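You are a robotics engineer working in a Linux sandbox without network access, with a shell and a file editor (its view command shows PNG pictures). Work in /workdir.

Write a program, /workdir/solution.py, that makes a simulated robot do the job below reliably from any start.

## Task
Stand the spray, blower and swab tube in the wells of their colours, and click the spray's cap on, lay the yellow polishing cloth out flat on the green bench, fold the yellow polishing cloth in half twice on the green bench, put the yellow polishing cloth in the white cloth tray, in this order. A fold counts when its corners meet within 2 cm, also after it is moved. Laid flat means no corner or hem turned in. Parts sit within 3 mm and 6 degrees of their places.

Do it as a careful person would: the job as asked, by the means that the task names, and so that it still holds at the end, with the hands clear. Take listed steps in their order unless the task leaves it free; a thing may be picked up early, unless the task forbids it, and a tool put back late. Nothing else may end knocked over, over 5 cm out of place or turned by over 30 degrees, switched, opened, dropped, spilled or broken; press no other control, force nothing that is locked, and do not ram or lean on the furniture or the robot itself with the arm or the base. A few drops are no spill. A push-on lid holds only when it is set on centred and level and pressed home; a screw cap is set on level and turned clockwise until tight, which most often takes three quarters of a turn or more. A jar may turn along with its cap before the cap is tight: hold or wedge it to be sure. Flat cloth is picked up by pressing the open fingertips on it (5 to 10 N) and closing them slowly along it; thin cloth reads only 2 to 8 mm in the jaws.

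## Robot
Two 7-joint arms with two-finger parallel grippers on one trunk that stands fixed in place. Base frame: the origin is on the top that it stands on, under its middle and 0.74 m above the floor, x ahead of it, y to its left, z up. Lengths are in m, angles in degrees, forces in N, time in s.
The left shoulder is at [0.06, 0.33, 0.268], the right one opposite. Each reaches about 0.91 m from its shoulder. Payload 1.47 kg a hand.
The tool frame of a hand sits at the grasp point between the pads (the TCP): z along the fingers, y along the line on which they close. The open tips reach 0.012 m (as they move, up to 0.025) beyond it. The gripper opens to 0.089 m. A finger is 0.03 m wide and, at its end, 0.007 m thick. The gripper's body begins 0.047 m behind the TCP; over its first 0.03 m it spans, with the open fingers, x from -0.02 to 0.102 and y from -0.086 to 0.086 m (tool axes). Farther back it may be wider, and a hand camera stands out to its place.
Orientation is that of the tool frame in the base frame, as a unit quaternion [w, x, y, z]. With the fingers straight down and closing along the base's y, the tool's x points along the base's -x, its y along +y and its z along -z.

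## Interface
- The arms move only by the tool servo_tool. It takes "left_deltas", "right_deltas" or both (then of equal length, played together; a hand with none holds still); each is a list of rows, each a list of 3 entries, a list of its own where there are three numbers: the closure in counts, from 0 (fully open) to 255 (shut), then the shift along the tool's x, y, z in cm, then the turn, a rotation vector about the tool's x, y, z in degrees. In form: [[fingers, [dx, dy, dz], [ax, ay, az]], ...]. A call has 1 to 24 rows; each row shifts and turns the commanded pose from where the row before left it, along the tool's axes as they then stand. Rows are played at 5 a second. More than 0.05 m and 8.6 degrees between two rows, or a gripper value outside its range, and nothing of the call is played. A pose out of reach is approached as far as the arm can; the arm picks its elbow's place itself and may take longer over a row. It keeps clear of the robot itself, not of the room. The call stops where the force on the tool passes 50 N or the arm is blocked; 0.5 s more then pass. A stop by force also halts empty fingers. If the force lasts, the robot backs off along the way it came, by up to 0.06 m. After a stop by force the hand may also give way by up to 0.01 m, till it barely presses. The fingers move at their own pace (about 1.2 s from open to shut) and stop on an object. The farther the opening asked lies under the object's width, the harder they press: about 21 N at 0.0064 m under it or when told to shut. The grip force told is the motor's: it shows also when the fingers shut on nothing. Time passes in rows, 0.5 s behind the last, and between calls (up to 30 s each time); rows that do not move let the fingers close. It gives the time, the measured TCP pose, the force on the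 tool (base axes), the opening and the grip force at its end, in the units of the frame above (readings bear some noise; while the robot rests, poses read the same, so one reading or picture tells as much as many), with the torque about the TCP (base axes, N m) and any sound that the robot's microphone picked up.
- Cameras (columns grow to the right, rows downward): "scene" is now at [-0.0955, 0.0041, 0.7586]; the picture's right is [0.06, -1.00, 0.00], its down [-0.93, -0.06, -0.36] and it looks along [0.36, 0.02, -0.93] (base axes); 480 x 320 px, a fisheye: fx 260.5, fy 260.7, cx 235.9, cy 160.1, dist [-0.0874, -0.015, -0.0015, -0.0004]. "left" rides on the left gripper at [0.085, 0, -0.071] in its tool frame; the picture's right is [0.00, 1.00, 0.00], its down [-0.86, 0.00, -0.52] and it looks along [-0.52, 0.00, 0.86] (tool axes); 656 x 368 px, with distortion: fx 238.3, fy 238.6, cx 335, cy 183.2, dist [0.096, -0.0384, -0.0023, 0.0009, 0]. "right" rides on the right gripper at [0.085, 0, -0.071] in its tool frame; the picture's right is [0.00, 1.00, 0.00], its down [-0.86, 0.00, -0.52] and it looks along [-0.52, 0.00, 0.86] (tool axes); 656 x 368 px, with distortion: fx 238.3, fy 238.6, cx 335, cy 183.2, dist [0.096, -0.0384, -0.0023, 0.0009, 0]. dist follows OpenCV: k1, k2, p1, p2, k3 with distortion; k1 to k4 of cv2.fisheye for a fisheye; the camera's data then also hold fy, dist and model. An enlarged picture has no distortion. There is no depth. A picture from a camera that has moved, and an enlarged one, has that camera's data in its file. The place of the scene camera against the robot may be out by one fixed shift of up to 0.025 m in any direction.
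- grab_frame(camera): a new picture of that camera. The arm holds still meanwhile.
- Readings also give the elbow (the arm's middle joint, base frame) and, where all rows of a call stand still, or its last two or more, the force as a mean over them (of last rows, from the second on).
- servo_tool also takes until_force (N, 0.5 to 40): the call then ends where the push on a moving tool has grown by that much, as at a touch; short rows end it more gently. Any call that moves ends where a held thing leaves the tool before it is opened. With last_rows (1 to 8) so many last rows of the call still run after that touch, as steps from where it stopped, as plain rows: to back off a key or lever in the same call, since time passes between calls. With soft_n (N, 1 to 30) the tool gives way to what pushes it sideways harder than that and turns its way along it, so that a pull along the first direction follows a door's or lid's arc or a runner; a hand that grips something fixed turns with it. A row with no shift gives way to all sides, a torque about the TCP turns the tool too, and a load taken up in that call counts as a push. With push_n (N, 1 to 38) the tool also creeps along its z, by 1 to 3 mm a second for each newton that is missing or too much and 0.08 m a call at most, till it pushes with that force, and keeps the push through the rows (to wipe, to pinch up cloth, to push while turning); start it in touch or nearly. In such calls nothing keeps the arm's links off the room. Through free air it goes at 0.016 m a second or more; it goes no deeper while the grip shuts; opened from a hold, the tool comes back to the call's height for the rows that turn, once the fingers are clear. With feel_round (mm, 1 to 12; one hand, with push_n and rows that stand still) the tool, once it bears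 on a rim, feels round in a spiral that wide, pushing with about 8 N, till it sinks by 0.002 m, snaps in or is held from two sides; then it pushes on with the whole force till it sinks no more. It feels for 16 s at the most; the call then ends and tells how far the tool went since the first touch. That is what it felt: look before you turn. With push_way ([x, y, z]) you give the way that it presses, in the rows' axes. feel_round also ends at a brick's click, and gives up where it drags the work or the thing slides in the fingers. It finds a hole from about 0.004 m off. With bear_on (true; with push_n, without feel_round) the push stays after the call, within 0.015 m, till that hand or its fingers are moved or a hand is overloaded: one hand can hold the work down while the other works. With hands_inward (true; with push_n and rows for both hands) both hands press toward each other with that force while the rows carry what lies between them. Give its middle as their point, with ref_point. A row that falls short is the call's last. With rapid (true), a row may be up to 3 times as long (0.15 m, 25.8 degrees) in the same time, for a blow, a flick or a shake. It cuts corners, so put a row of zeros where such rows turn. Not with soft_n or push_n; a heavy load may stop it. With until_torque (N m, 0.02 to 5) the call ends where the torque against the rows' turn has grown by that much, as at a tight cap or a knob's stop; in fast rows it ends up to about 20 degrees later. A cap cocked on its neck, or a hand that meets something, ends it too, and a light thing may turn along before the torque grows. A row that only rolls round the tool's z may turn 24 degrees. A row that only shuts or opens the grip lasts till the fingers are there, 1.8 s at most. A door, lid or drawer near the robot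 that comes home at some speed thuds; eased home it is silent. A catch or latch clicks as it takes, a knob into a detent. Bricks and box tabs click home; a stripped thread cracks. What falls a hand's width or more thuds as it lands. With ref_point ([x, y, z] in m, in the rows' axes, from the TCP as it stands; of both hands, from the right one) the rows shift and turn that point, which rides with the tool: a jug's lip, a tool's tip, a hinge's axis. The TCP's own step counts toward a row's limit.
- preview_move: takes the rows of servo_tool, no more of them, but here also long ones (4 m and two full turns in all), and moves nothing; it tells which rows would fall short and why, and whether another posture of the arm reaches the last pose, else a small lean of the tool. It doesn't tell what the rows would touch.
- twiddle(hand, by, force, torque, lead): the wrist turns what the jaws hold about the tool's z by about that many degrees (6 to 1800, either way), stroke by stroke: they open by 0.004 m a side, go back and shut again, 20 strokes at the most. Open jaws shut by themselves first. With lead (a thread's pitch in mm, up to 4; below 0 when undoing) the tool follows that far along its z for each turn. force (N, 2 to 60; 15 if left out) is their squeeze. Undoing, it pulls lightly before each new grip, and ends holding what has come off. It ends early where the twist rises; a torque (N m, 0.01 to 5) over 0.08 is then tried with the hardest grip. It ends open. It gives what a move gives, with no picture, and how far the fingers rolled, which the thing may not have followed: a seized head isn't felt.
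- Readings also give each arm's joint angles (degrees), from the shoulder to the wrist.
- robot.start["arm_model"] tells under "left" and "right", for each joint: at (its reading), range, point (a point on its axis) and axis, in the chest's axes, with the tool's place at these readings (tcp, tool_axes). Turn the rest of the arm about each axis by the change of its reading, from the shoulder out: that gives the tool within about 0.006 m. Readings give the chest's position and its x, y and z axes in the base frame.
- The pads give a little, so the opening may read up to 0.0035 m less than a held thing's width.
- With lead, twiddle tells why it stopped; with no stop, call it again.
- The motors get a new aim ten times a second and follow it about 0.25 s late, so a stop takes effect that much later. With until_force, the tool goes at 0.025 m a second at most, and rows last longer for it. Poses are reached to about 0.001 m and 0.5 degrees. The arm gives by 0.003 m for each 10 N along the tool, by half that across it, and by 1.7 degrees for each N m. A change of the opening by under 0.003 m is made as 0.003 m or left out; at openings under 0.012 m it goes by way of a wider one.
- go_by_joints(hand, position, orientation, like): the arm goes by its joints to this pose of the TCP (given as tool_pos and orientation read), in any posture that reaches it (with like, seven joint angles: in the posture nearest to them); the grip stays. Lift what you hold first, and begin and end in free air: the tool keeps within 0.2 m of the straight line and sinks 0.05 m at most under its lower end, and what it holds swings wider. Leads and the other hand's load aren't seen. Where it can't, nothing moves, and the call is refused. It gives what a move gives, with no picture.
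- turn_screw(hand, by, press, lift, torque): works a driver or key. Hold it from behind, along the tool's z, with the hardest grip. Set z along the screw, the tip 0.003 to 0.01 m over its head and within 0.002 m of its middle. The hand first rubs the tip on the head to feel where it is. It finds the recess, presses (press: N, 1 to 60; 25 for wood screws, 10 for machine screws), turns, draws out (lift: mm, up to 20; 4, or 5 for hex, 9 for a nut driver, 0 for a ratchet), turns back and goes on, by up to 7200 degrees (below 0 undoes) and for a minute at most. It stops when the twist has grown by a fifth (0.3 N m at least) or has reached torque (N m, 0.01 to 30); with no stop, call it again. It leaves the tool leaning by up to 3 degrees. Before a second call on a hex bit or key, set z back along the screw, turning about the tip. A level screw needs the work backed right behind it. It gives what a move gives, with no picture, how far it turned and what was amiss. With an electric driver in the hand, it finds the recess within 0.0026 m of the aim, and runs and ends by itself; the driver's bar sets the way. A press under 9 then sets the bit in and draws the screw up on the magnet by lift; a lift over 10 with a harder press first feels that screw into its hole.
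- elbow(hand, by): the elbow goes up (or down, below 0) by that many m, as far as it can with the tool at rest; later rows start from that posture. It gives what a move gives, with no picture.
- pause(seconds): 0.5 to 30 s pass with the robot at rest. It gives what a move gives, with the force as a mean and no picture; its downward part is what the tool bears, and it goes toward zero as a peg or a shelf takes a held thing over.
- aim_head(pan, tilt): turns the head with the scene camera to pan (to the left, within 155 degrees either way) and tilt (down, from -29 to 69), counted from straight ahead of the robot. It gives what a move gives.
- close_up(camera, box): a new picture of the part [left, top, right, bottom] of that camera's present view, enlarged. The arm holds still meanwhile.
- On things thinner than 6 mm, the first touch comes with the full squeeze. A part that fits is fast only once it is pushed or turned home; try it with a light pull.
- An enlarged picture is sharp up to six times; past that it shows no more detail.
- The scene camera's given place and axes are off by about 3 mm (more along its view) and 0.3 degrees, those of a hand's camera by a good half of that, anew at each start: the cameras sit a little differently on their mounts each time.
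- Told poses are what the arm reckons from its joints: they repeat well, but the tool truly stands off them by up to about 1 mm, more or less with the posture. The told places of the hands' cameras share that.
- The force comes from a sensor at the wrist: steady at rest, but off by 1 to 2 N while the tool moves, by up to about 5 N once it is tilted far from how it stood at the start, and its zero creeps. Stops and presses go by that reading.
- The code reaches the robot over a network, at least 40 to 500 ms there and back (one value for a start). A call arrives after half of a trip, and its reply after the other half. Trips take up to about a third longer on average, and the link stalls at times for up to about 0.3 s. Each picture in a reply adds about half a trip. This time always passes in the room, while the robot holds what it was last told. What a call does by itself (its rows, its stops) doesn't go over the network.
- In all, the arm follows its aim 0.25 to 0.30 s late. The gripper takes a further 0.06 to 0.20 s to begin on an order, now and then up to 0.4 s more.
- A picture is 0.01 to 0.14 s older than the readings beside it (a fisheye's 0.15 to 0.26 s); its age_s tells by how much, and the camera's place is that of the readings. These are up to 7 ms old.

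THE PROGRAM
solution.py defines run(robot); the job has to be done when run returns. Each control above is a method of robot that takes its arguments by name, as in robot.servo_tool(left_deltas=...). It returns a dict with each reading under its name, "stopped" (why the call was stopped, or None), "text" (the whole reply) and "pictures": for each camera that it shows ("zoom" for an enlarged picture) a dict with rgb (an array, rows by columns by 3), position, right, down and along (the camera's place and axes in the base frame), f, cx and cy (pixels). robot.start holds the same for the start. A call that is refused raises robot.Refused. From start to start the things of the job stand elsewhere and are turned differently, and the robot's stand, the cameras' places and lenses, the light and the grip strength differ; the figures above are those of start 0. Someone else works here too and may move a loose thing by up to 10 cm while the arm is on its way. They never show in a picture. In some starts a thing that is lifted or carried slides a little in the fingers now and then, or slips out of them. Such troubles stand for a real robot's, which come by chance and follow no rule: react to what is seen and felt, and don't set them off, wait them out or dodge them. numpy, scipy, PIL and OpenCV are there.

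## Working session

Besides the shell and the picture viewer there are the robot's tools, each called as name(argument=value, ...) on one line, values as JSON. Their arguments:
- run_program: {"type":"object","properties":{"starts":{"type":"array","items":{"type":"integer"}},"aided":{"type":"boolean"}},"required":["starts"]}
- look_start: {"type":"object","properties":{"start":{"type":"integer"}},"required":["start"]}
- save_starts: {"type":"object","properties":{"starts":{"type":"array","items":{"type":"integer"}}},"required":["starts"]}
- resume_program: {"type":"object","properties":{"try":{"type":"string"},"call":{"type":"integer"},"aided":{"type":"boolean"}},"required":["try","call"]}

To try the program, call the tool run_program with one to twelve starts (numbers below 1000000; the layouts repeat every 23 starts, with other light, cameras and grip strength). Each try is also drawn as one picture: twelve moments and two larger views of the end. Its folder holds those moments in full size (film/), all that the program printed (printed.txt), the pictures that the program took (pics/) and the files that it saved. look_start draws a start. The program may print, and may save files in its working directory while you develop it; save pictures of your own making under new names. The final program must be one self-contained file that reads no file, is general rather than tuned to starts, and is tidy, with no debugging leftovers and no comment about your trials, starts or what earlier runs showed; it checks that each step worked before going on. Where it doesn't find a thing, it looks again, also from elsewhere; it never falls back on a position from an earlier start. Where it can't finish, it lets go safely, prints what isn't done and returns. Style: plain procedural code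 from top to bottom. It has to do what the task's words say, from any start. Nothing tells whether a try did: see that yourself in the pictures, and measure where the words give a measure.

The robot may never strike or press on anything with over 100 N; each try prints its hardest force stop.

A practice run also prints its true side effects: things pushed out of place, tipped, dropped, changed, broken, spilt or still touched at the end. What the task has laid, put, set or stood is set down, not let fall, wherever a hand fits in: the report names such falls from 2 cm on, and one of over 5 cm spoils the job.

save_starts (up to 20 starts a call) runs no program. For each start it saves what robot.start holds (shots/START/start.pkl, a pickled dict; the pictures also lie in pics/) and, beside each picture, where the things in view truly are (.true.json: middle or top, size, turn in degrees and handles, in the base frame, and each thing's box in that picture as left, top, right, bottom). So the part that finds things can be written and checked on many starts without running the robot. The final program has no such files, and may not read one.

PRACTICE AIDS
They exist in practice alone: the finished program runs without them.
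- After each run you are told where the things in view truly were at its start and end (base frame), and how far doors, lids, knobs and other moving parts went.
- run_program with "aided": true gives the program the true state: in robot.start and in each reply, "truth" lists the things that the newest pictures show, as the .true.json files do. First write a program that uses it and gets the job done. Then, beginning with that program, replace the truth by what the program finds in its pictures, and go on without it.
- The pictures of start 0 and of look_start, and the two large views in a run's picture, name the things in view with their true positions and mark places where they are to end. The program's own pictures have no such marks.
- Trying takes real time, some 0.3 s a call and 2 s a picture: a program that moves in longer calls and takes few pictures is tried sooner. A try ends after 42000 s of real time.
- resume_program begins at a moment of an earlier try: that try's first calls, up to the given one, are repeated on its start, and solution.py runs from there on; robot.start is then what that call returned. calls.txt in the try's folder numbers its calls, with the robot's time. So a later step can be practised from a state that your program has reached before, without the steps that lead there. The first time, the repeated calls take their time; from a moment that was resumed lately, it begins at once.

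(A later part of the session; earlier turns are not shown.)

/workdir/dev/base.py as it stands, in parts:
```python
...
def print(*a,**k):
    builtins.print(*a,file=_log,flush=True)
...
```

```bash
cd /workdir && cat src/f_fold.py src/z_main.py; cat dev/build.sh dev/sum.sh dev/cl.sh
```

```text
# ---------------------------------------------------------------- the first fold

def take_corner(hand, spot, own):
    """Looks at a corner of the flat cloth from close by, and scoops up its hem beside it."""
    point, hem, end = spot
    out = cross(hem, UP)
    for _ in range(3):
        move({hand: leaning(hand, at_height(point, 0.09), yaw_of(hem) + own)})
        guess = point + end * OFF_CORNER * hem + OFF_HEM * out
        corner = corner_near(photograph(hand), guess, -end * hem, -out)
        if corner is None or norm(at_height(corner - guess, 0)) > 0.025:
            raise Trouble("the cloth's corner is not where it was")
        if pinch(hand, point + at_height(corner - guess, 0), out, yaw_of(hem) + own):
            return
    raise Trouble("the fingers missed the cloth")


def laying_over(grips, half, middle, yaw):
    """The waypoints that bring the held hem down on the lower hem, which runs through middle along yaw."""
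    points = [middle - 0.1 * heading(yaw - 90) + 0.075 * UP] + landing(middle + 0.002 * heading(yaw - 90), yaw - 90)
    return through(grips, [(point, yaw, half) for point in points])


def turning_back(grips, half, way):
    """The waypoints that lay the lower half and stop where its corners are in sight, or None."""
    back = [lower_hem() - ahead * heading(way) + z * UP for ahead, z in ((0.15, 0.087), (0.1, 0.075))]
    return laying_half(grips, half, way, back) if is_clear(laying_over(grips, half, lower_hem(), way + 90)) else None


def fold_lengthwise(points):
    """Hangs the flat cloth by a long hem, lays its lower half on the bench, and lays the upper half back over that."""
    plan = first_plan(long_hem_plans(points, OFF_CORNER, turning_back))
    grips, way = plan["grips"], plan["way"]
    hover_over(plan["poses"])
    for hand, (_, own) in grips.items():
        take_corner(hand, plan["spots"][hand], own)
    first, last = (tips_of(hand) for hand in grips)
    half = max(norm(last - first) / 2 - 0.001, CLOTH[1] / 2 - OFF_CORNER - 0.004)
    draw(lifting(grips, (first + last) / 2, yaw_of(last - first), half, plan["hung"], way))
    draw(first_plan([turning_back(grips, half, way)]))
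    along = heading(way + 90)
    first, last = (corner_near(photograph(hand), lower_hem() + end * (half + OFF_CORNER) * along, -end * along,
                               -heading(way), 0.002) for hand, (end, _) in grips.items())
    if first is None or last is None or abs(norm(last - first) - CLOTH[1]) > 0.025:
        raise Trouble("the cloth's lower half did not lie flat")
    draw(laying_over(grips, half, (first + last) / 2, yaw_of(last - first)), step=0.015)
    let_go(grips, heading(yaw_of(last - first) - 90))
    lift_off(grips)


# ---------------------------------------------------------------- the second fold

OVERHANG = 0.019       # how far the strip is slid over the bench's edge, to be taken by its faces
OFF_SIDE = 0.07        # how far from its open corner the strip's end is taken
IN_JAWS = 0.011        # and how far from that end


def insist(is_neat):
    """Gives up a fold that is not neat, unless this is the last attempt."""
    doubt = "the cloth's corners may not meet"
    if not is_neat and state["attempts"]:
        raise Trouble(doubt)
    if not is_neat and doubt not in state["doubts"]:
        state["doubts"].append(doubt)


def check_outline(points, layers):
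    insist(unevenness(points, (CLOTH[0] / 2 + 0.002, 2.05 * CLOTH[1] / layers)) < 0.018)


def look_at_folded(layers):
    """The corners of the folded cloth, counterclockwise from the near open one. Makes sure that its outline is neat."""
    points = look_at_cloth(("left", (lower_hem() + [0.12, 0.07, 0.3], downward(0, 10))))
    check_outline(points, layers)
    corners = fit_rectangle(points)
    return np.roll(corners, -np.argmin(corners @ [1, 1, 0]), 0) * [1, 1, 0]


def border_inside(corners, index, depth):
    """The strongest step in brightness deeper than this inside a corner, as the border of a short top layer makes."""
    corner = corners[index] + 0.003 * UP
    way = unit(unit(corners[index - 1] - corner) + unit(corners[index - 3] - corner))
    picture = close_up("left", corner + 0.015 * way + np.c_[0.035 * CIRCLE, 0 * CIRCLE[:, 0]], 2)
    light = cv2.GaussianBlur(np.log(picture["rgb"][..., :2].sum(2, dtype=np.float32) + 1), (0, 0), picture["f"] / 650)
    middles, steps = corner + np.arange(depth, 0.04, 0.0005)[:, None, None] * way, []
    for aside in range(-45, 46, 15):
        across = turn(UP, aside) @ way
        lines = middles + np.linspace(-0.007, 0.007, 21)[:, None] * cross(UP, across)
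        outer, inner = (sample(light, project(picture, lines + s * 0.0008 * across)).mean(1) for s in (-1, 1))
        steps.append((inner - outer).max())
    return max(steps)


def check_fold(layers):
    """Makes sure that the top layer reaches the corners under it. Returns the folded cloth's corners."""
    corners = look_at_folded(layers)
    for index in (0, 1) if layers == 2 else (1,):
        insist(border_inside(corners, index, 0.016 if layers == 2 else 0.026) < 0.035)
    return corners


def bench_edge(picture, y):
    """Where the bench's far edge is in x, as a picture shows it on both sides of y."""
    x, across = np.meshgrid(free_area()[1] + np.arange(-0.03, 0.03, 0.0005), y + np.linspace(-0.2, 0.2, 41))
    bench = sample(picture["colour"]["bench"], project(picture, np.stack([x, across, 0 * x], -1)))
    clear = (bench[:, :20].min(1) > 0.5) & (bench[:, -20:].max(1) < 0.5)
    if clear.sum() < 3:
        raise Trouble("the bench's edge was not found")
    return x[0, 0] + 0.0005 * np.median((bench[clear] > 0.3).sum(1))


def slide(corners, distance, inside):
    """Slides the folded cloth along its first crease, by a fingertip that far inside it."""
    along = unit(corners[2] - corners[3])
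    spot = (corners[2] - (0.025 + max(distance, 0.02)) * along if distance > 0 else corners[3] + 0.07 * along)
    pose = tips_at(spot - inside * cross(UP, along) + 0.004 * UP, downward(yaw_of(along) - 90))
    touch_down("left", pose)
    play({"left": [shifted(pose, share * distance * along) for share in np.r_[0, 0, np.linspace(0, 1, 11)]]}, push_n=3)
    glide({"left": shifted(pose_of("left"), 0.04 * UP)}, step=0.02)


def end_pose(tip, along, lean, width=0):
    """The pose in which the left hand leans out along the strip, with its far fingertip at a point."""
    return pinned(tip, turn(cross(UP, along), lean) @ downward(yaw_of(along) - 90), width, -along)


def end_route(origin, along, stations):
    """Waypoints for a held end through stations (ahead of origin, height, lean), leaning less where reach is short."""
    return [{"left": first_plan(pose for pose in (end_pose(origin + ahead * along + z * UP, along, less)
                                                  for less in range(lean, -60, -3))
                                if all(posture("left", shifted(pose, more * along)) for more in (0, 0.01)))}
            for ahead, z, lean in stations]


def far_end(corners):
    """The spot of the folded cloth's far end that is to be taken, its way along, and how far it overhangs the edge."""
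    along = unit(corners[1] - corners[0] + corners[2] - corners[3])
    end = corners[1] + OFF_SIDE * unit(corners[2] - corners[1])
    return end - IN_JAWS * along, along, (end[0] - state["edge"]) / along[0]


def left_at_edge(corners):
    """Whether cloth still lies at the bench's edge, now that the end has been lifted."""
    x, y = np.meshgrid(state["edge"] + np.arange(-0.01, 0.025, 0.002), np.linspace(corners[1][1], corners[2][1], 40))
    picture = photograph("left")
    return (sample(picture["colour"]["yellow"], project(picture, np.stack([x, y, 0 * x], -1))) > 0.45).mean() > 0.12


def clamp_end(corners, layers):
    """Raises a finger under the overhanging far end, shuts the other on it and lifts. Returns whether all layers came."""
    spot, along, _ = far_end(corners)

    def path(lean):
        deep = 0.007 - 0.086 * np.sin(np.radians(lean))
        return [{"left": end_pose(spot + out * along + z * UP, along, lean, 0.086)}
                for out, z in ((0.031, 0.03), (0.031, deep), (0.002, deep), (0, -0.008), (0, 0.002))]
    lean = first_plan(lean for lean in (25, 22, 19, 16) if all(posture("left", way["left"]) for way in path(lean)))
    hover_over(path(lean)[0])
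    state["opening"]["left"] = 0.086
    move(path(lean)[0])
    move(path(lean)[1], step=0.012)
    move(*path(lean)[2:], step=0.005)
    widths = np.r_[np.linspace(0.086, 0.036, 5), np.linspace(0.032, 0.012, 6), [0] * 4]
    heights = np.interp(widths, (0.012, 0.034, 0.086), (0.009, 0.004, 0.002))
    play({"left": [end_pose(spot + z * UP, along, lean, width) for z, width in zip(heights, widths)]}, widths)
    if -0.7 < reading("left", "width") / THICKNESS - layers < 3.5:
        move(*end_route(spot, along, ((-0.01, 0.035, 20), (-0.045, 0.07, 15))), step=0.02)
        if not left_at_edge(corners):
            return True
        move(*end_route(spot, along, ((-0.01, 0.035, 20), (0, 0.006, 25))), step=0.015)
    let_go(["left"], along)
    return False


def take_end(corners, layers):
    """Slides the folded cloth over the bench's edge and takes all layers of that end. Returns the cloth's corners.

    An end that hangs over too far, or that the fingers missed, is first drawn back to straighten it."""
    state["edge"] = bench_edge(photograph("left"), corners[1][1])
    for _ in range(12):
        short = OVERHANG - far_end(corners)[2]
        if 0.004 > short > -0.005 and clamp_end(corners, layers):
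            return corners
        slide(corners, short + 0.001 if short >= 0.004 else -0.035, 0.012 if layers == 2 else CLOTH[0] / 4)
        corners = look_at_folded(layers)
    raise Trouble("the folded cloth's end could not be taken")


def fold_crosswise(corners):
    """Hangs the strip by its far end, draws the other end up over the bench's edge, and lays the held end on that.

    So all four corners come to lie by the edge, where the packet can be taken by them."""
    spot, _, _ = far_end(take_end(corners, 2))
    origin, along, hang = vec(state["edge"], spot[1], 0), heading(0), CLOTH[1] - IN_JAWS - 0.003
    lag = hang - 0.005
    draw(end_route(origin, along, (
        (-0.06, 0.11, 10), (-0.15, 0.28, 0), (-0.15, hang + 0.03, 0), (0.04, hang + 0.025, 0), (0.04, hang - 0.04, 0),
        (-0.03, hang - 0.055, 0), (-0.15, 0.22, -10), (0.07 - lag, 0.09, -15), (0.02 - lag, 0.05, -15), (-lag, 0.05, -15),
        (0.04 - lag, 0.075, -10), (-0.22, 0.088, 0), (-0.12, 0.075, 12), (-0.07, 0.055, 20))))
    corner = corner_near(photograph("left"), origin + [-0.007, -OFF_SIDE, 0], -along, cross(UP, along))
    if corner is None or norm(corner - origin - [-0.007, -OFF_SIDE, 0]) > 0.036:
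        raise Trouble("the strip's lower half did not lie well")
    draw(end_route(corner + [-IN_JAWS - 0.002, OFF_SIDE, 0], along, ((-0.014, 0.04, 22), (0.002, 0.024, 25), (0, 0.008, 25))),
         step=0.015)
    let_go(["left"], along)


# ---------------------------------------------------------------- stowing the cloth

def look_at_tray():
    """Finds the tray anew. Returns the outline of the cloth, where that is in view."""
    x, y, _ = state["tray"]
    picture = look_from("right", (vec(x + 0.07, y, 0.26), downward(0, 5)))
    tray = find_tray(picture)
    state["tray"] = state["tray"] if tray is None else tray
    return cloth_outline(picture, TRAY_FLOOR + 0.004)


def stow_cloth(corners):
    """Takes the packet by the end where its corners are, so that they stay together, and lays it in the tray."""
    corners = take_end(corners, 4)
    start, along, _ = far_end(corners)
    hang = ((start - corners) @ along).max()
    x, y, yaw = state["tray"]
    way = heading(wrap(2 * yaw) / 2)
    goal = vec(x, y, TRAY_FLOOR) + turn(UP, yaw_of(way) - yaw_of(along)) @ (start - corners.mean(0) - 0.01 * along)
    draw(end_route(start, along, ((-0.06, 0.14, 0), (-0.12, hang + 0.05, 0)))
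         + end_route(goal, way, ((-hang, hang + 0.05, 0), (-hang, hang + 0.005, 0), (0.05 - hang, hang - 0.03, 0),
                                 (-0.04, 0.08, 10), (-0.003, 0.035, 20), (0, 0.007, 25))), step=0.02)
    let_go(["left"], way, 0.022)


def check_stowed():
    """Makes sure that the packet lies in the tray, and is still neat."""
    points = look_at_tray()
    x, y, yaw = state["tray"]
    if points is None or np.any(np.abs((points - [x, y, 0]) @ turn(UP, yaw))[:, :2] > TRAY_HALF[:2]):
        raise Trouble("the cloth does not lie in the tray")
    check_outline(points, 4)


# ---------------------------------------------------------------- the job

def let_go_safely():
    """Sets down whatever the hands hold."""
    for hand in HANDS:
        if state["opening"][hand] == 0 and reading(hand, "width") > 0.009:
            position, axes = pose_of(hand)
            glide({hand: (at_height(position, FINGER_REACH), axes)}, step=0.005, until_force=4)
            set_opening([hand], min(reading(hand, "width") + 0.014, OPEN))
    holding = [hand for hand in HANDS if state["opening"][hand] == 0 and has_cloth([hand])]
    if holding:
        set_down(holding)


def attempt(step, *arguments):
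    """Runs a step. Returns what went wrong, or None."""
    try:
        step(*arguments)
        return None
    except (Trouble, ValueError, LookupError, cv2.error) as trouble:
        if step is not let_go_safely:
            attempt(let_go_safely)
        return str(trouble)


def do_cloth():
    fold_lengthwise(spread_cloth())
    fold_crosswise(check_fold(2))
    look_at_tray()
    stow_cloth(check_fold(4))
    check_stowed()


def clear_hand(hand):
    rise(hand)
    swing(hand, parking(hand))


def run(robot):
    state.update(robot=robot, pose={}, mount={}, bench_colour={}, things={}, done=[], wells=None, tray=None,
                 bench=False, heard="", doubts=[], opening=dict.fromkeys(HANDS, OPEN))
    take_readings(robot.start)
    undone = {"the job": attempt(survey_bench)}
    if not undone["the job"]:
        for name in 2 * list(THINGS):
            if name not in state["done"] and (name != "cap" or "spray" in state["done"]):
                undone[f"putting the {name} in its place"] = attempt(put_home, name)
        if "spray" not in state["done"]:
            undone["putting the cap in its place"] = "the spray is not in its well"
        for state["attempts"] in range(4, -1, -1):
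            undone["folding and stowing the cloth"] = attempt(do_cloth)
            if not undone["folding and stowing the cloth"]:
                break
    for hand in HANDS:
        undone[f"taking the {hand} hand clear"] = attempt(clear_hand, hand)
    for step, reason in undone.items():
        if reason:
            print(f"Not done: {step}, as {reason}.")
    for doubt in state["doubts"]:
        print(f"Not sure: {doubt}.")
cd /workdir; cat src/*.py dev/devlib.py "$@" > solution.py; python3 -m py_compile solution.py
# usage: sum.sh runprefix   (very compact summary of full runs)
< truncated 124 characters >' ' ' | cut -c1-200)"; python3 - $d <<'P'
import sys,re
out=[]
for l in open(sys.argv[1]+'/log.txt'):
    m=re.match(r'\[(\d+) \S+ \S+\] (.*)',l)
    if not m: continue
    n,t=m.groups(); t=t.replace(', ',',')
    if t.startswith('shape'):
        q=re.match(r'shape (\[.*?\]) (\d+) open (\S+)',t); o=q[3]
        out.append(f"{n}:{o}" + (f"/{q[2]}" if o!='None' and (float(o)>.85) else ''))
    elif re.match('FLAT|FOLD|END',t):
        g=re.search(r'gaps (\[.*?\]) (\[.*?\])',t); out.append(f"\n {n} {t.split()[0]} {g[1]}{g[2]}")
    elif re.match('TROUBLE|set_down',t): out.append(f"\n {n} {t[:110]}")
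    elif t.startswith('transfer') and 'False' in t: out.append(f"{n}:fail-{t[10:15]}")
    elif t.startswith('STOP') and 'touch' not in t: out.append(f"\n {n} {t[:100]}")
    elif re.match('STROKE|TURN',t): out.append(t.split()[0].lower())
    elif t.startswith('clamp False') or t.startswith('left_at_edge True'): out.append(f'{n}:{t}')
    elif t.startswith('pinch') and float(t.split()[-1])<.0018 or t.startswith("pinch") and float(t.split()[-1])>.03: out.append(f"{n}:miss")
print(' '+' '.join(out))
P
done
# usage: cl.sh rundir [pattern to drop]  (compact cloth log)
grep -v -E "STOP servo_tool touch|transfer|\] home |${2:-XXXX}" $1/log.txt | sed -E 's/ [0-9]+s [0-9]+r\]/]/; s/, /,/g' | cut -c1-190
```

```bash
cd /workdir && cp -r src dev/src_090 && cat src/*.py > solution.py && awk 'length>120 {print FILENAME": "FNR": "length}' src/*.py; python3 - <<'P'
import ast,re,collections
s=open('solution.py').read()
t=ast.parse(s)
names=[n.name for n in t.body if isinstance(n,(ast.FunctionDef,ast.ClassDef))]
for n in t.body:
    if isinstance(n,ast.Assign):
        for tg in n.targets:
            names+= [x.id for x in ast.walk(tg) if isinstance(x,ast.Name)]
cnt=collections.Counter(x.id for x in ast.walk(t) if isinstance(x,ast.Name) and isinstance(x.ctx,ast.Load))
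print('unused',[n for n in names if cnt[n]==0])
print('dups',[n for n,c in collections.Counter(names).items() if c>1])
# unused locals / shadowing
for f in ast.walk(t):
    if isinstance(f,ast.FunctionDef):
        st={x.id for x in ast.walk(f) if isinstance(x,ast.Name) and isinstance(x.ctx,ast.Store)}|{a.arg for a in f.args.args}
        ld={x.id for x in ast.walk(f) if isinstance(x,ast.Name) and isinstance(x.ctx,ast.Load)}
        if st-ld-{'_'}: print('unused local',f.name,st-ld-{'_'})
        if st&set(names): print('shadow',f.name,st&set(names))
P
python3 -m pyflakes solution.py 2>&1 | head
```

```text
src/c_bench.py: 191: 121
src/c_bench.py: 192: 121
src/c_bench.py: 193: 123
src/d_items.py: 212: 121
src/d_items.py: 270: 122
src/e_cloth.py: 312: 121
src/e_cloth.py: 445: 131
src/e_cloth.py: 458: 122
src/f_fold.py: 152: 122
src/f_fold.py: 200: 122
src/f_fold.py: 205: 126
unused []
dups []
shadow put_home {'attempt'}
shadow fit_rectangle {'run', 'inward'}
shadow rank_pairs {'run'}
python3.13: No module named pyflakes
```

```bash
cd /workdir && timeout 300 python3 dev/plantest.py std 1 2>&1 | tail -30
```

```text
0 [[('r', 15, -40, 15)], [('r', 45, -10, 45)], [('r', 45, 0, 75)], [('r', 0, -20, 0)]] 2
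1 [[('r', 15, -20, 15)], [('r', 60, -30, 60)], [('r', 45, 0, 75)], [('r', 15, -20, 15)]] 2
2 [[('r', -15, -30, -15)], [('r', 30, -20, 30)], [('r', 45, -10, 75)], [('r', 60, -30, 60)]] 2
3 [[('r', 15, -20, 15)], [('r', 45, -10, 45)], [('r', 45, -10, 75)], [('r', -45, -30, -30)]] 2
4 [[('r', 0, -30, 0)], [('r', 45, -10, 45)], [('r', -60, -40, 75)], [('r', 75, -20, 45)]] 2
5 [[('r', 15, -20, 15)], [('r', 30, -30, 30)], [('r', 15, -20, 75)], [('r', 60, -20, 60)]] 2
6 [[('r', 30, -10, 30)], [('r', 45, -10, 75)]] 1
7 [[('r', 60, -48, 60)], [('r', 15, -30, 15)], [('r', 30, -20, 75)], [('r', -60, -40, -15)]] 2
8 [[('r', 30, -30, 30)], [('r', 45, -10, 45)], [('r', 45, 0, 75)], [('r', 90, -30, 90)]] 2
9 [[('r', 60, -40, 60)], [('r', 45, -20, 45)], [('r', 0, -20, 75)], [('r', 45, -40, 45)]] 2
10 [[('r', 15, -20, 15)], [('r', 45, -10, 45)], [('r', 45, -10, 75)], [('r', 15, -20, 15)]] 3
11 [[('r', 45, -30, 45)], [('r', 45, -10, 45)], [('r', 60, -10, 75)], [('r', -15, -30, -15)]] 2
12 [[('r', 30, -20, 30)], [('r', 15, -40, 15)], [('r', 45, 0, 75)], [('r', 15, -20, 15)]] 2
13 [[('r', 45, -40, 45)], [('r', 0, -20, 30)], [('r', 45, -10, 75)], [('r', 15, -20, 15)]] 2
14 [[('r', 45, -40, 45)], [('r', 45, -10, 45)], [('r', 15, -20, 75)], [('r', 75, -20, 45)]] 2
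15 [[('r', 30, -20, 30)], [('r', 15, -20, 30)], [('r', 60, -10, 75)], [('r', 105, -20, 45)]] 2
16 [[('r', 30, -10, 30)], [('r', 60, -10, 75)]] 1
17 [[('r', 60, -40, 60)], [('r', 45, -10, 45)], [('r', 0, -30, 75)], [('r', 0, -20, 15)]] 2
18 [[('r', 0, -40, 0)], [('r', 30, -20, 30)], [('r', 45, -20, 75)], [('r', -15, -30, -15)]] 2
19 [[('r', 75, -30, 75)], [('r', 45, -10, 45)], [('r', 45, 0, 75)], [('r', 0, -30, 0)]] 2
20 [[('r', 15, -20, 15)], [('r', 45, -10, 45)], [('r', 0, -20, 75)], [('r', -90, -20, 15)]] 2
21 [[('r', 15, -20, 15)], [('r', 60, -30, 60)], [('r', 45, -10, 75)], [('r', -15, -30, -15)]] 2
22 [[('r', 15, -20, 15)], [('r', 45, -10, 45)], [('r', 105, -40, 90)], [('r', 60, -20, 45)]] 2
```

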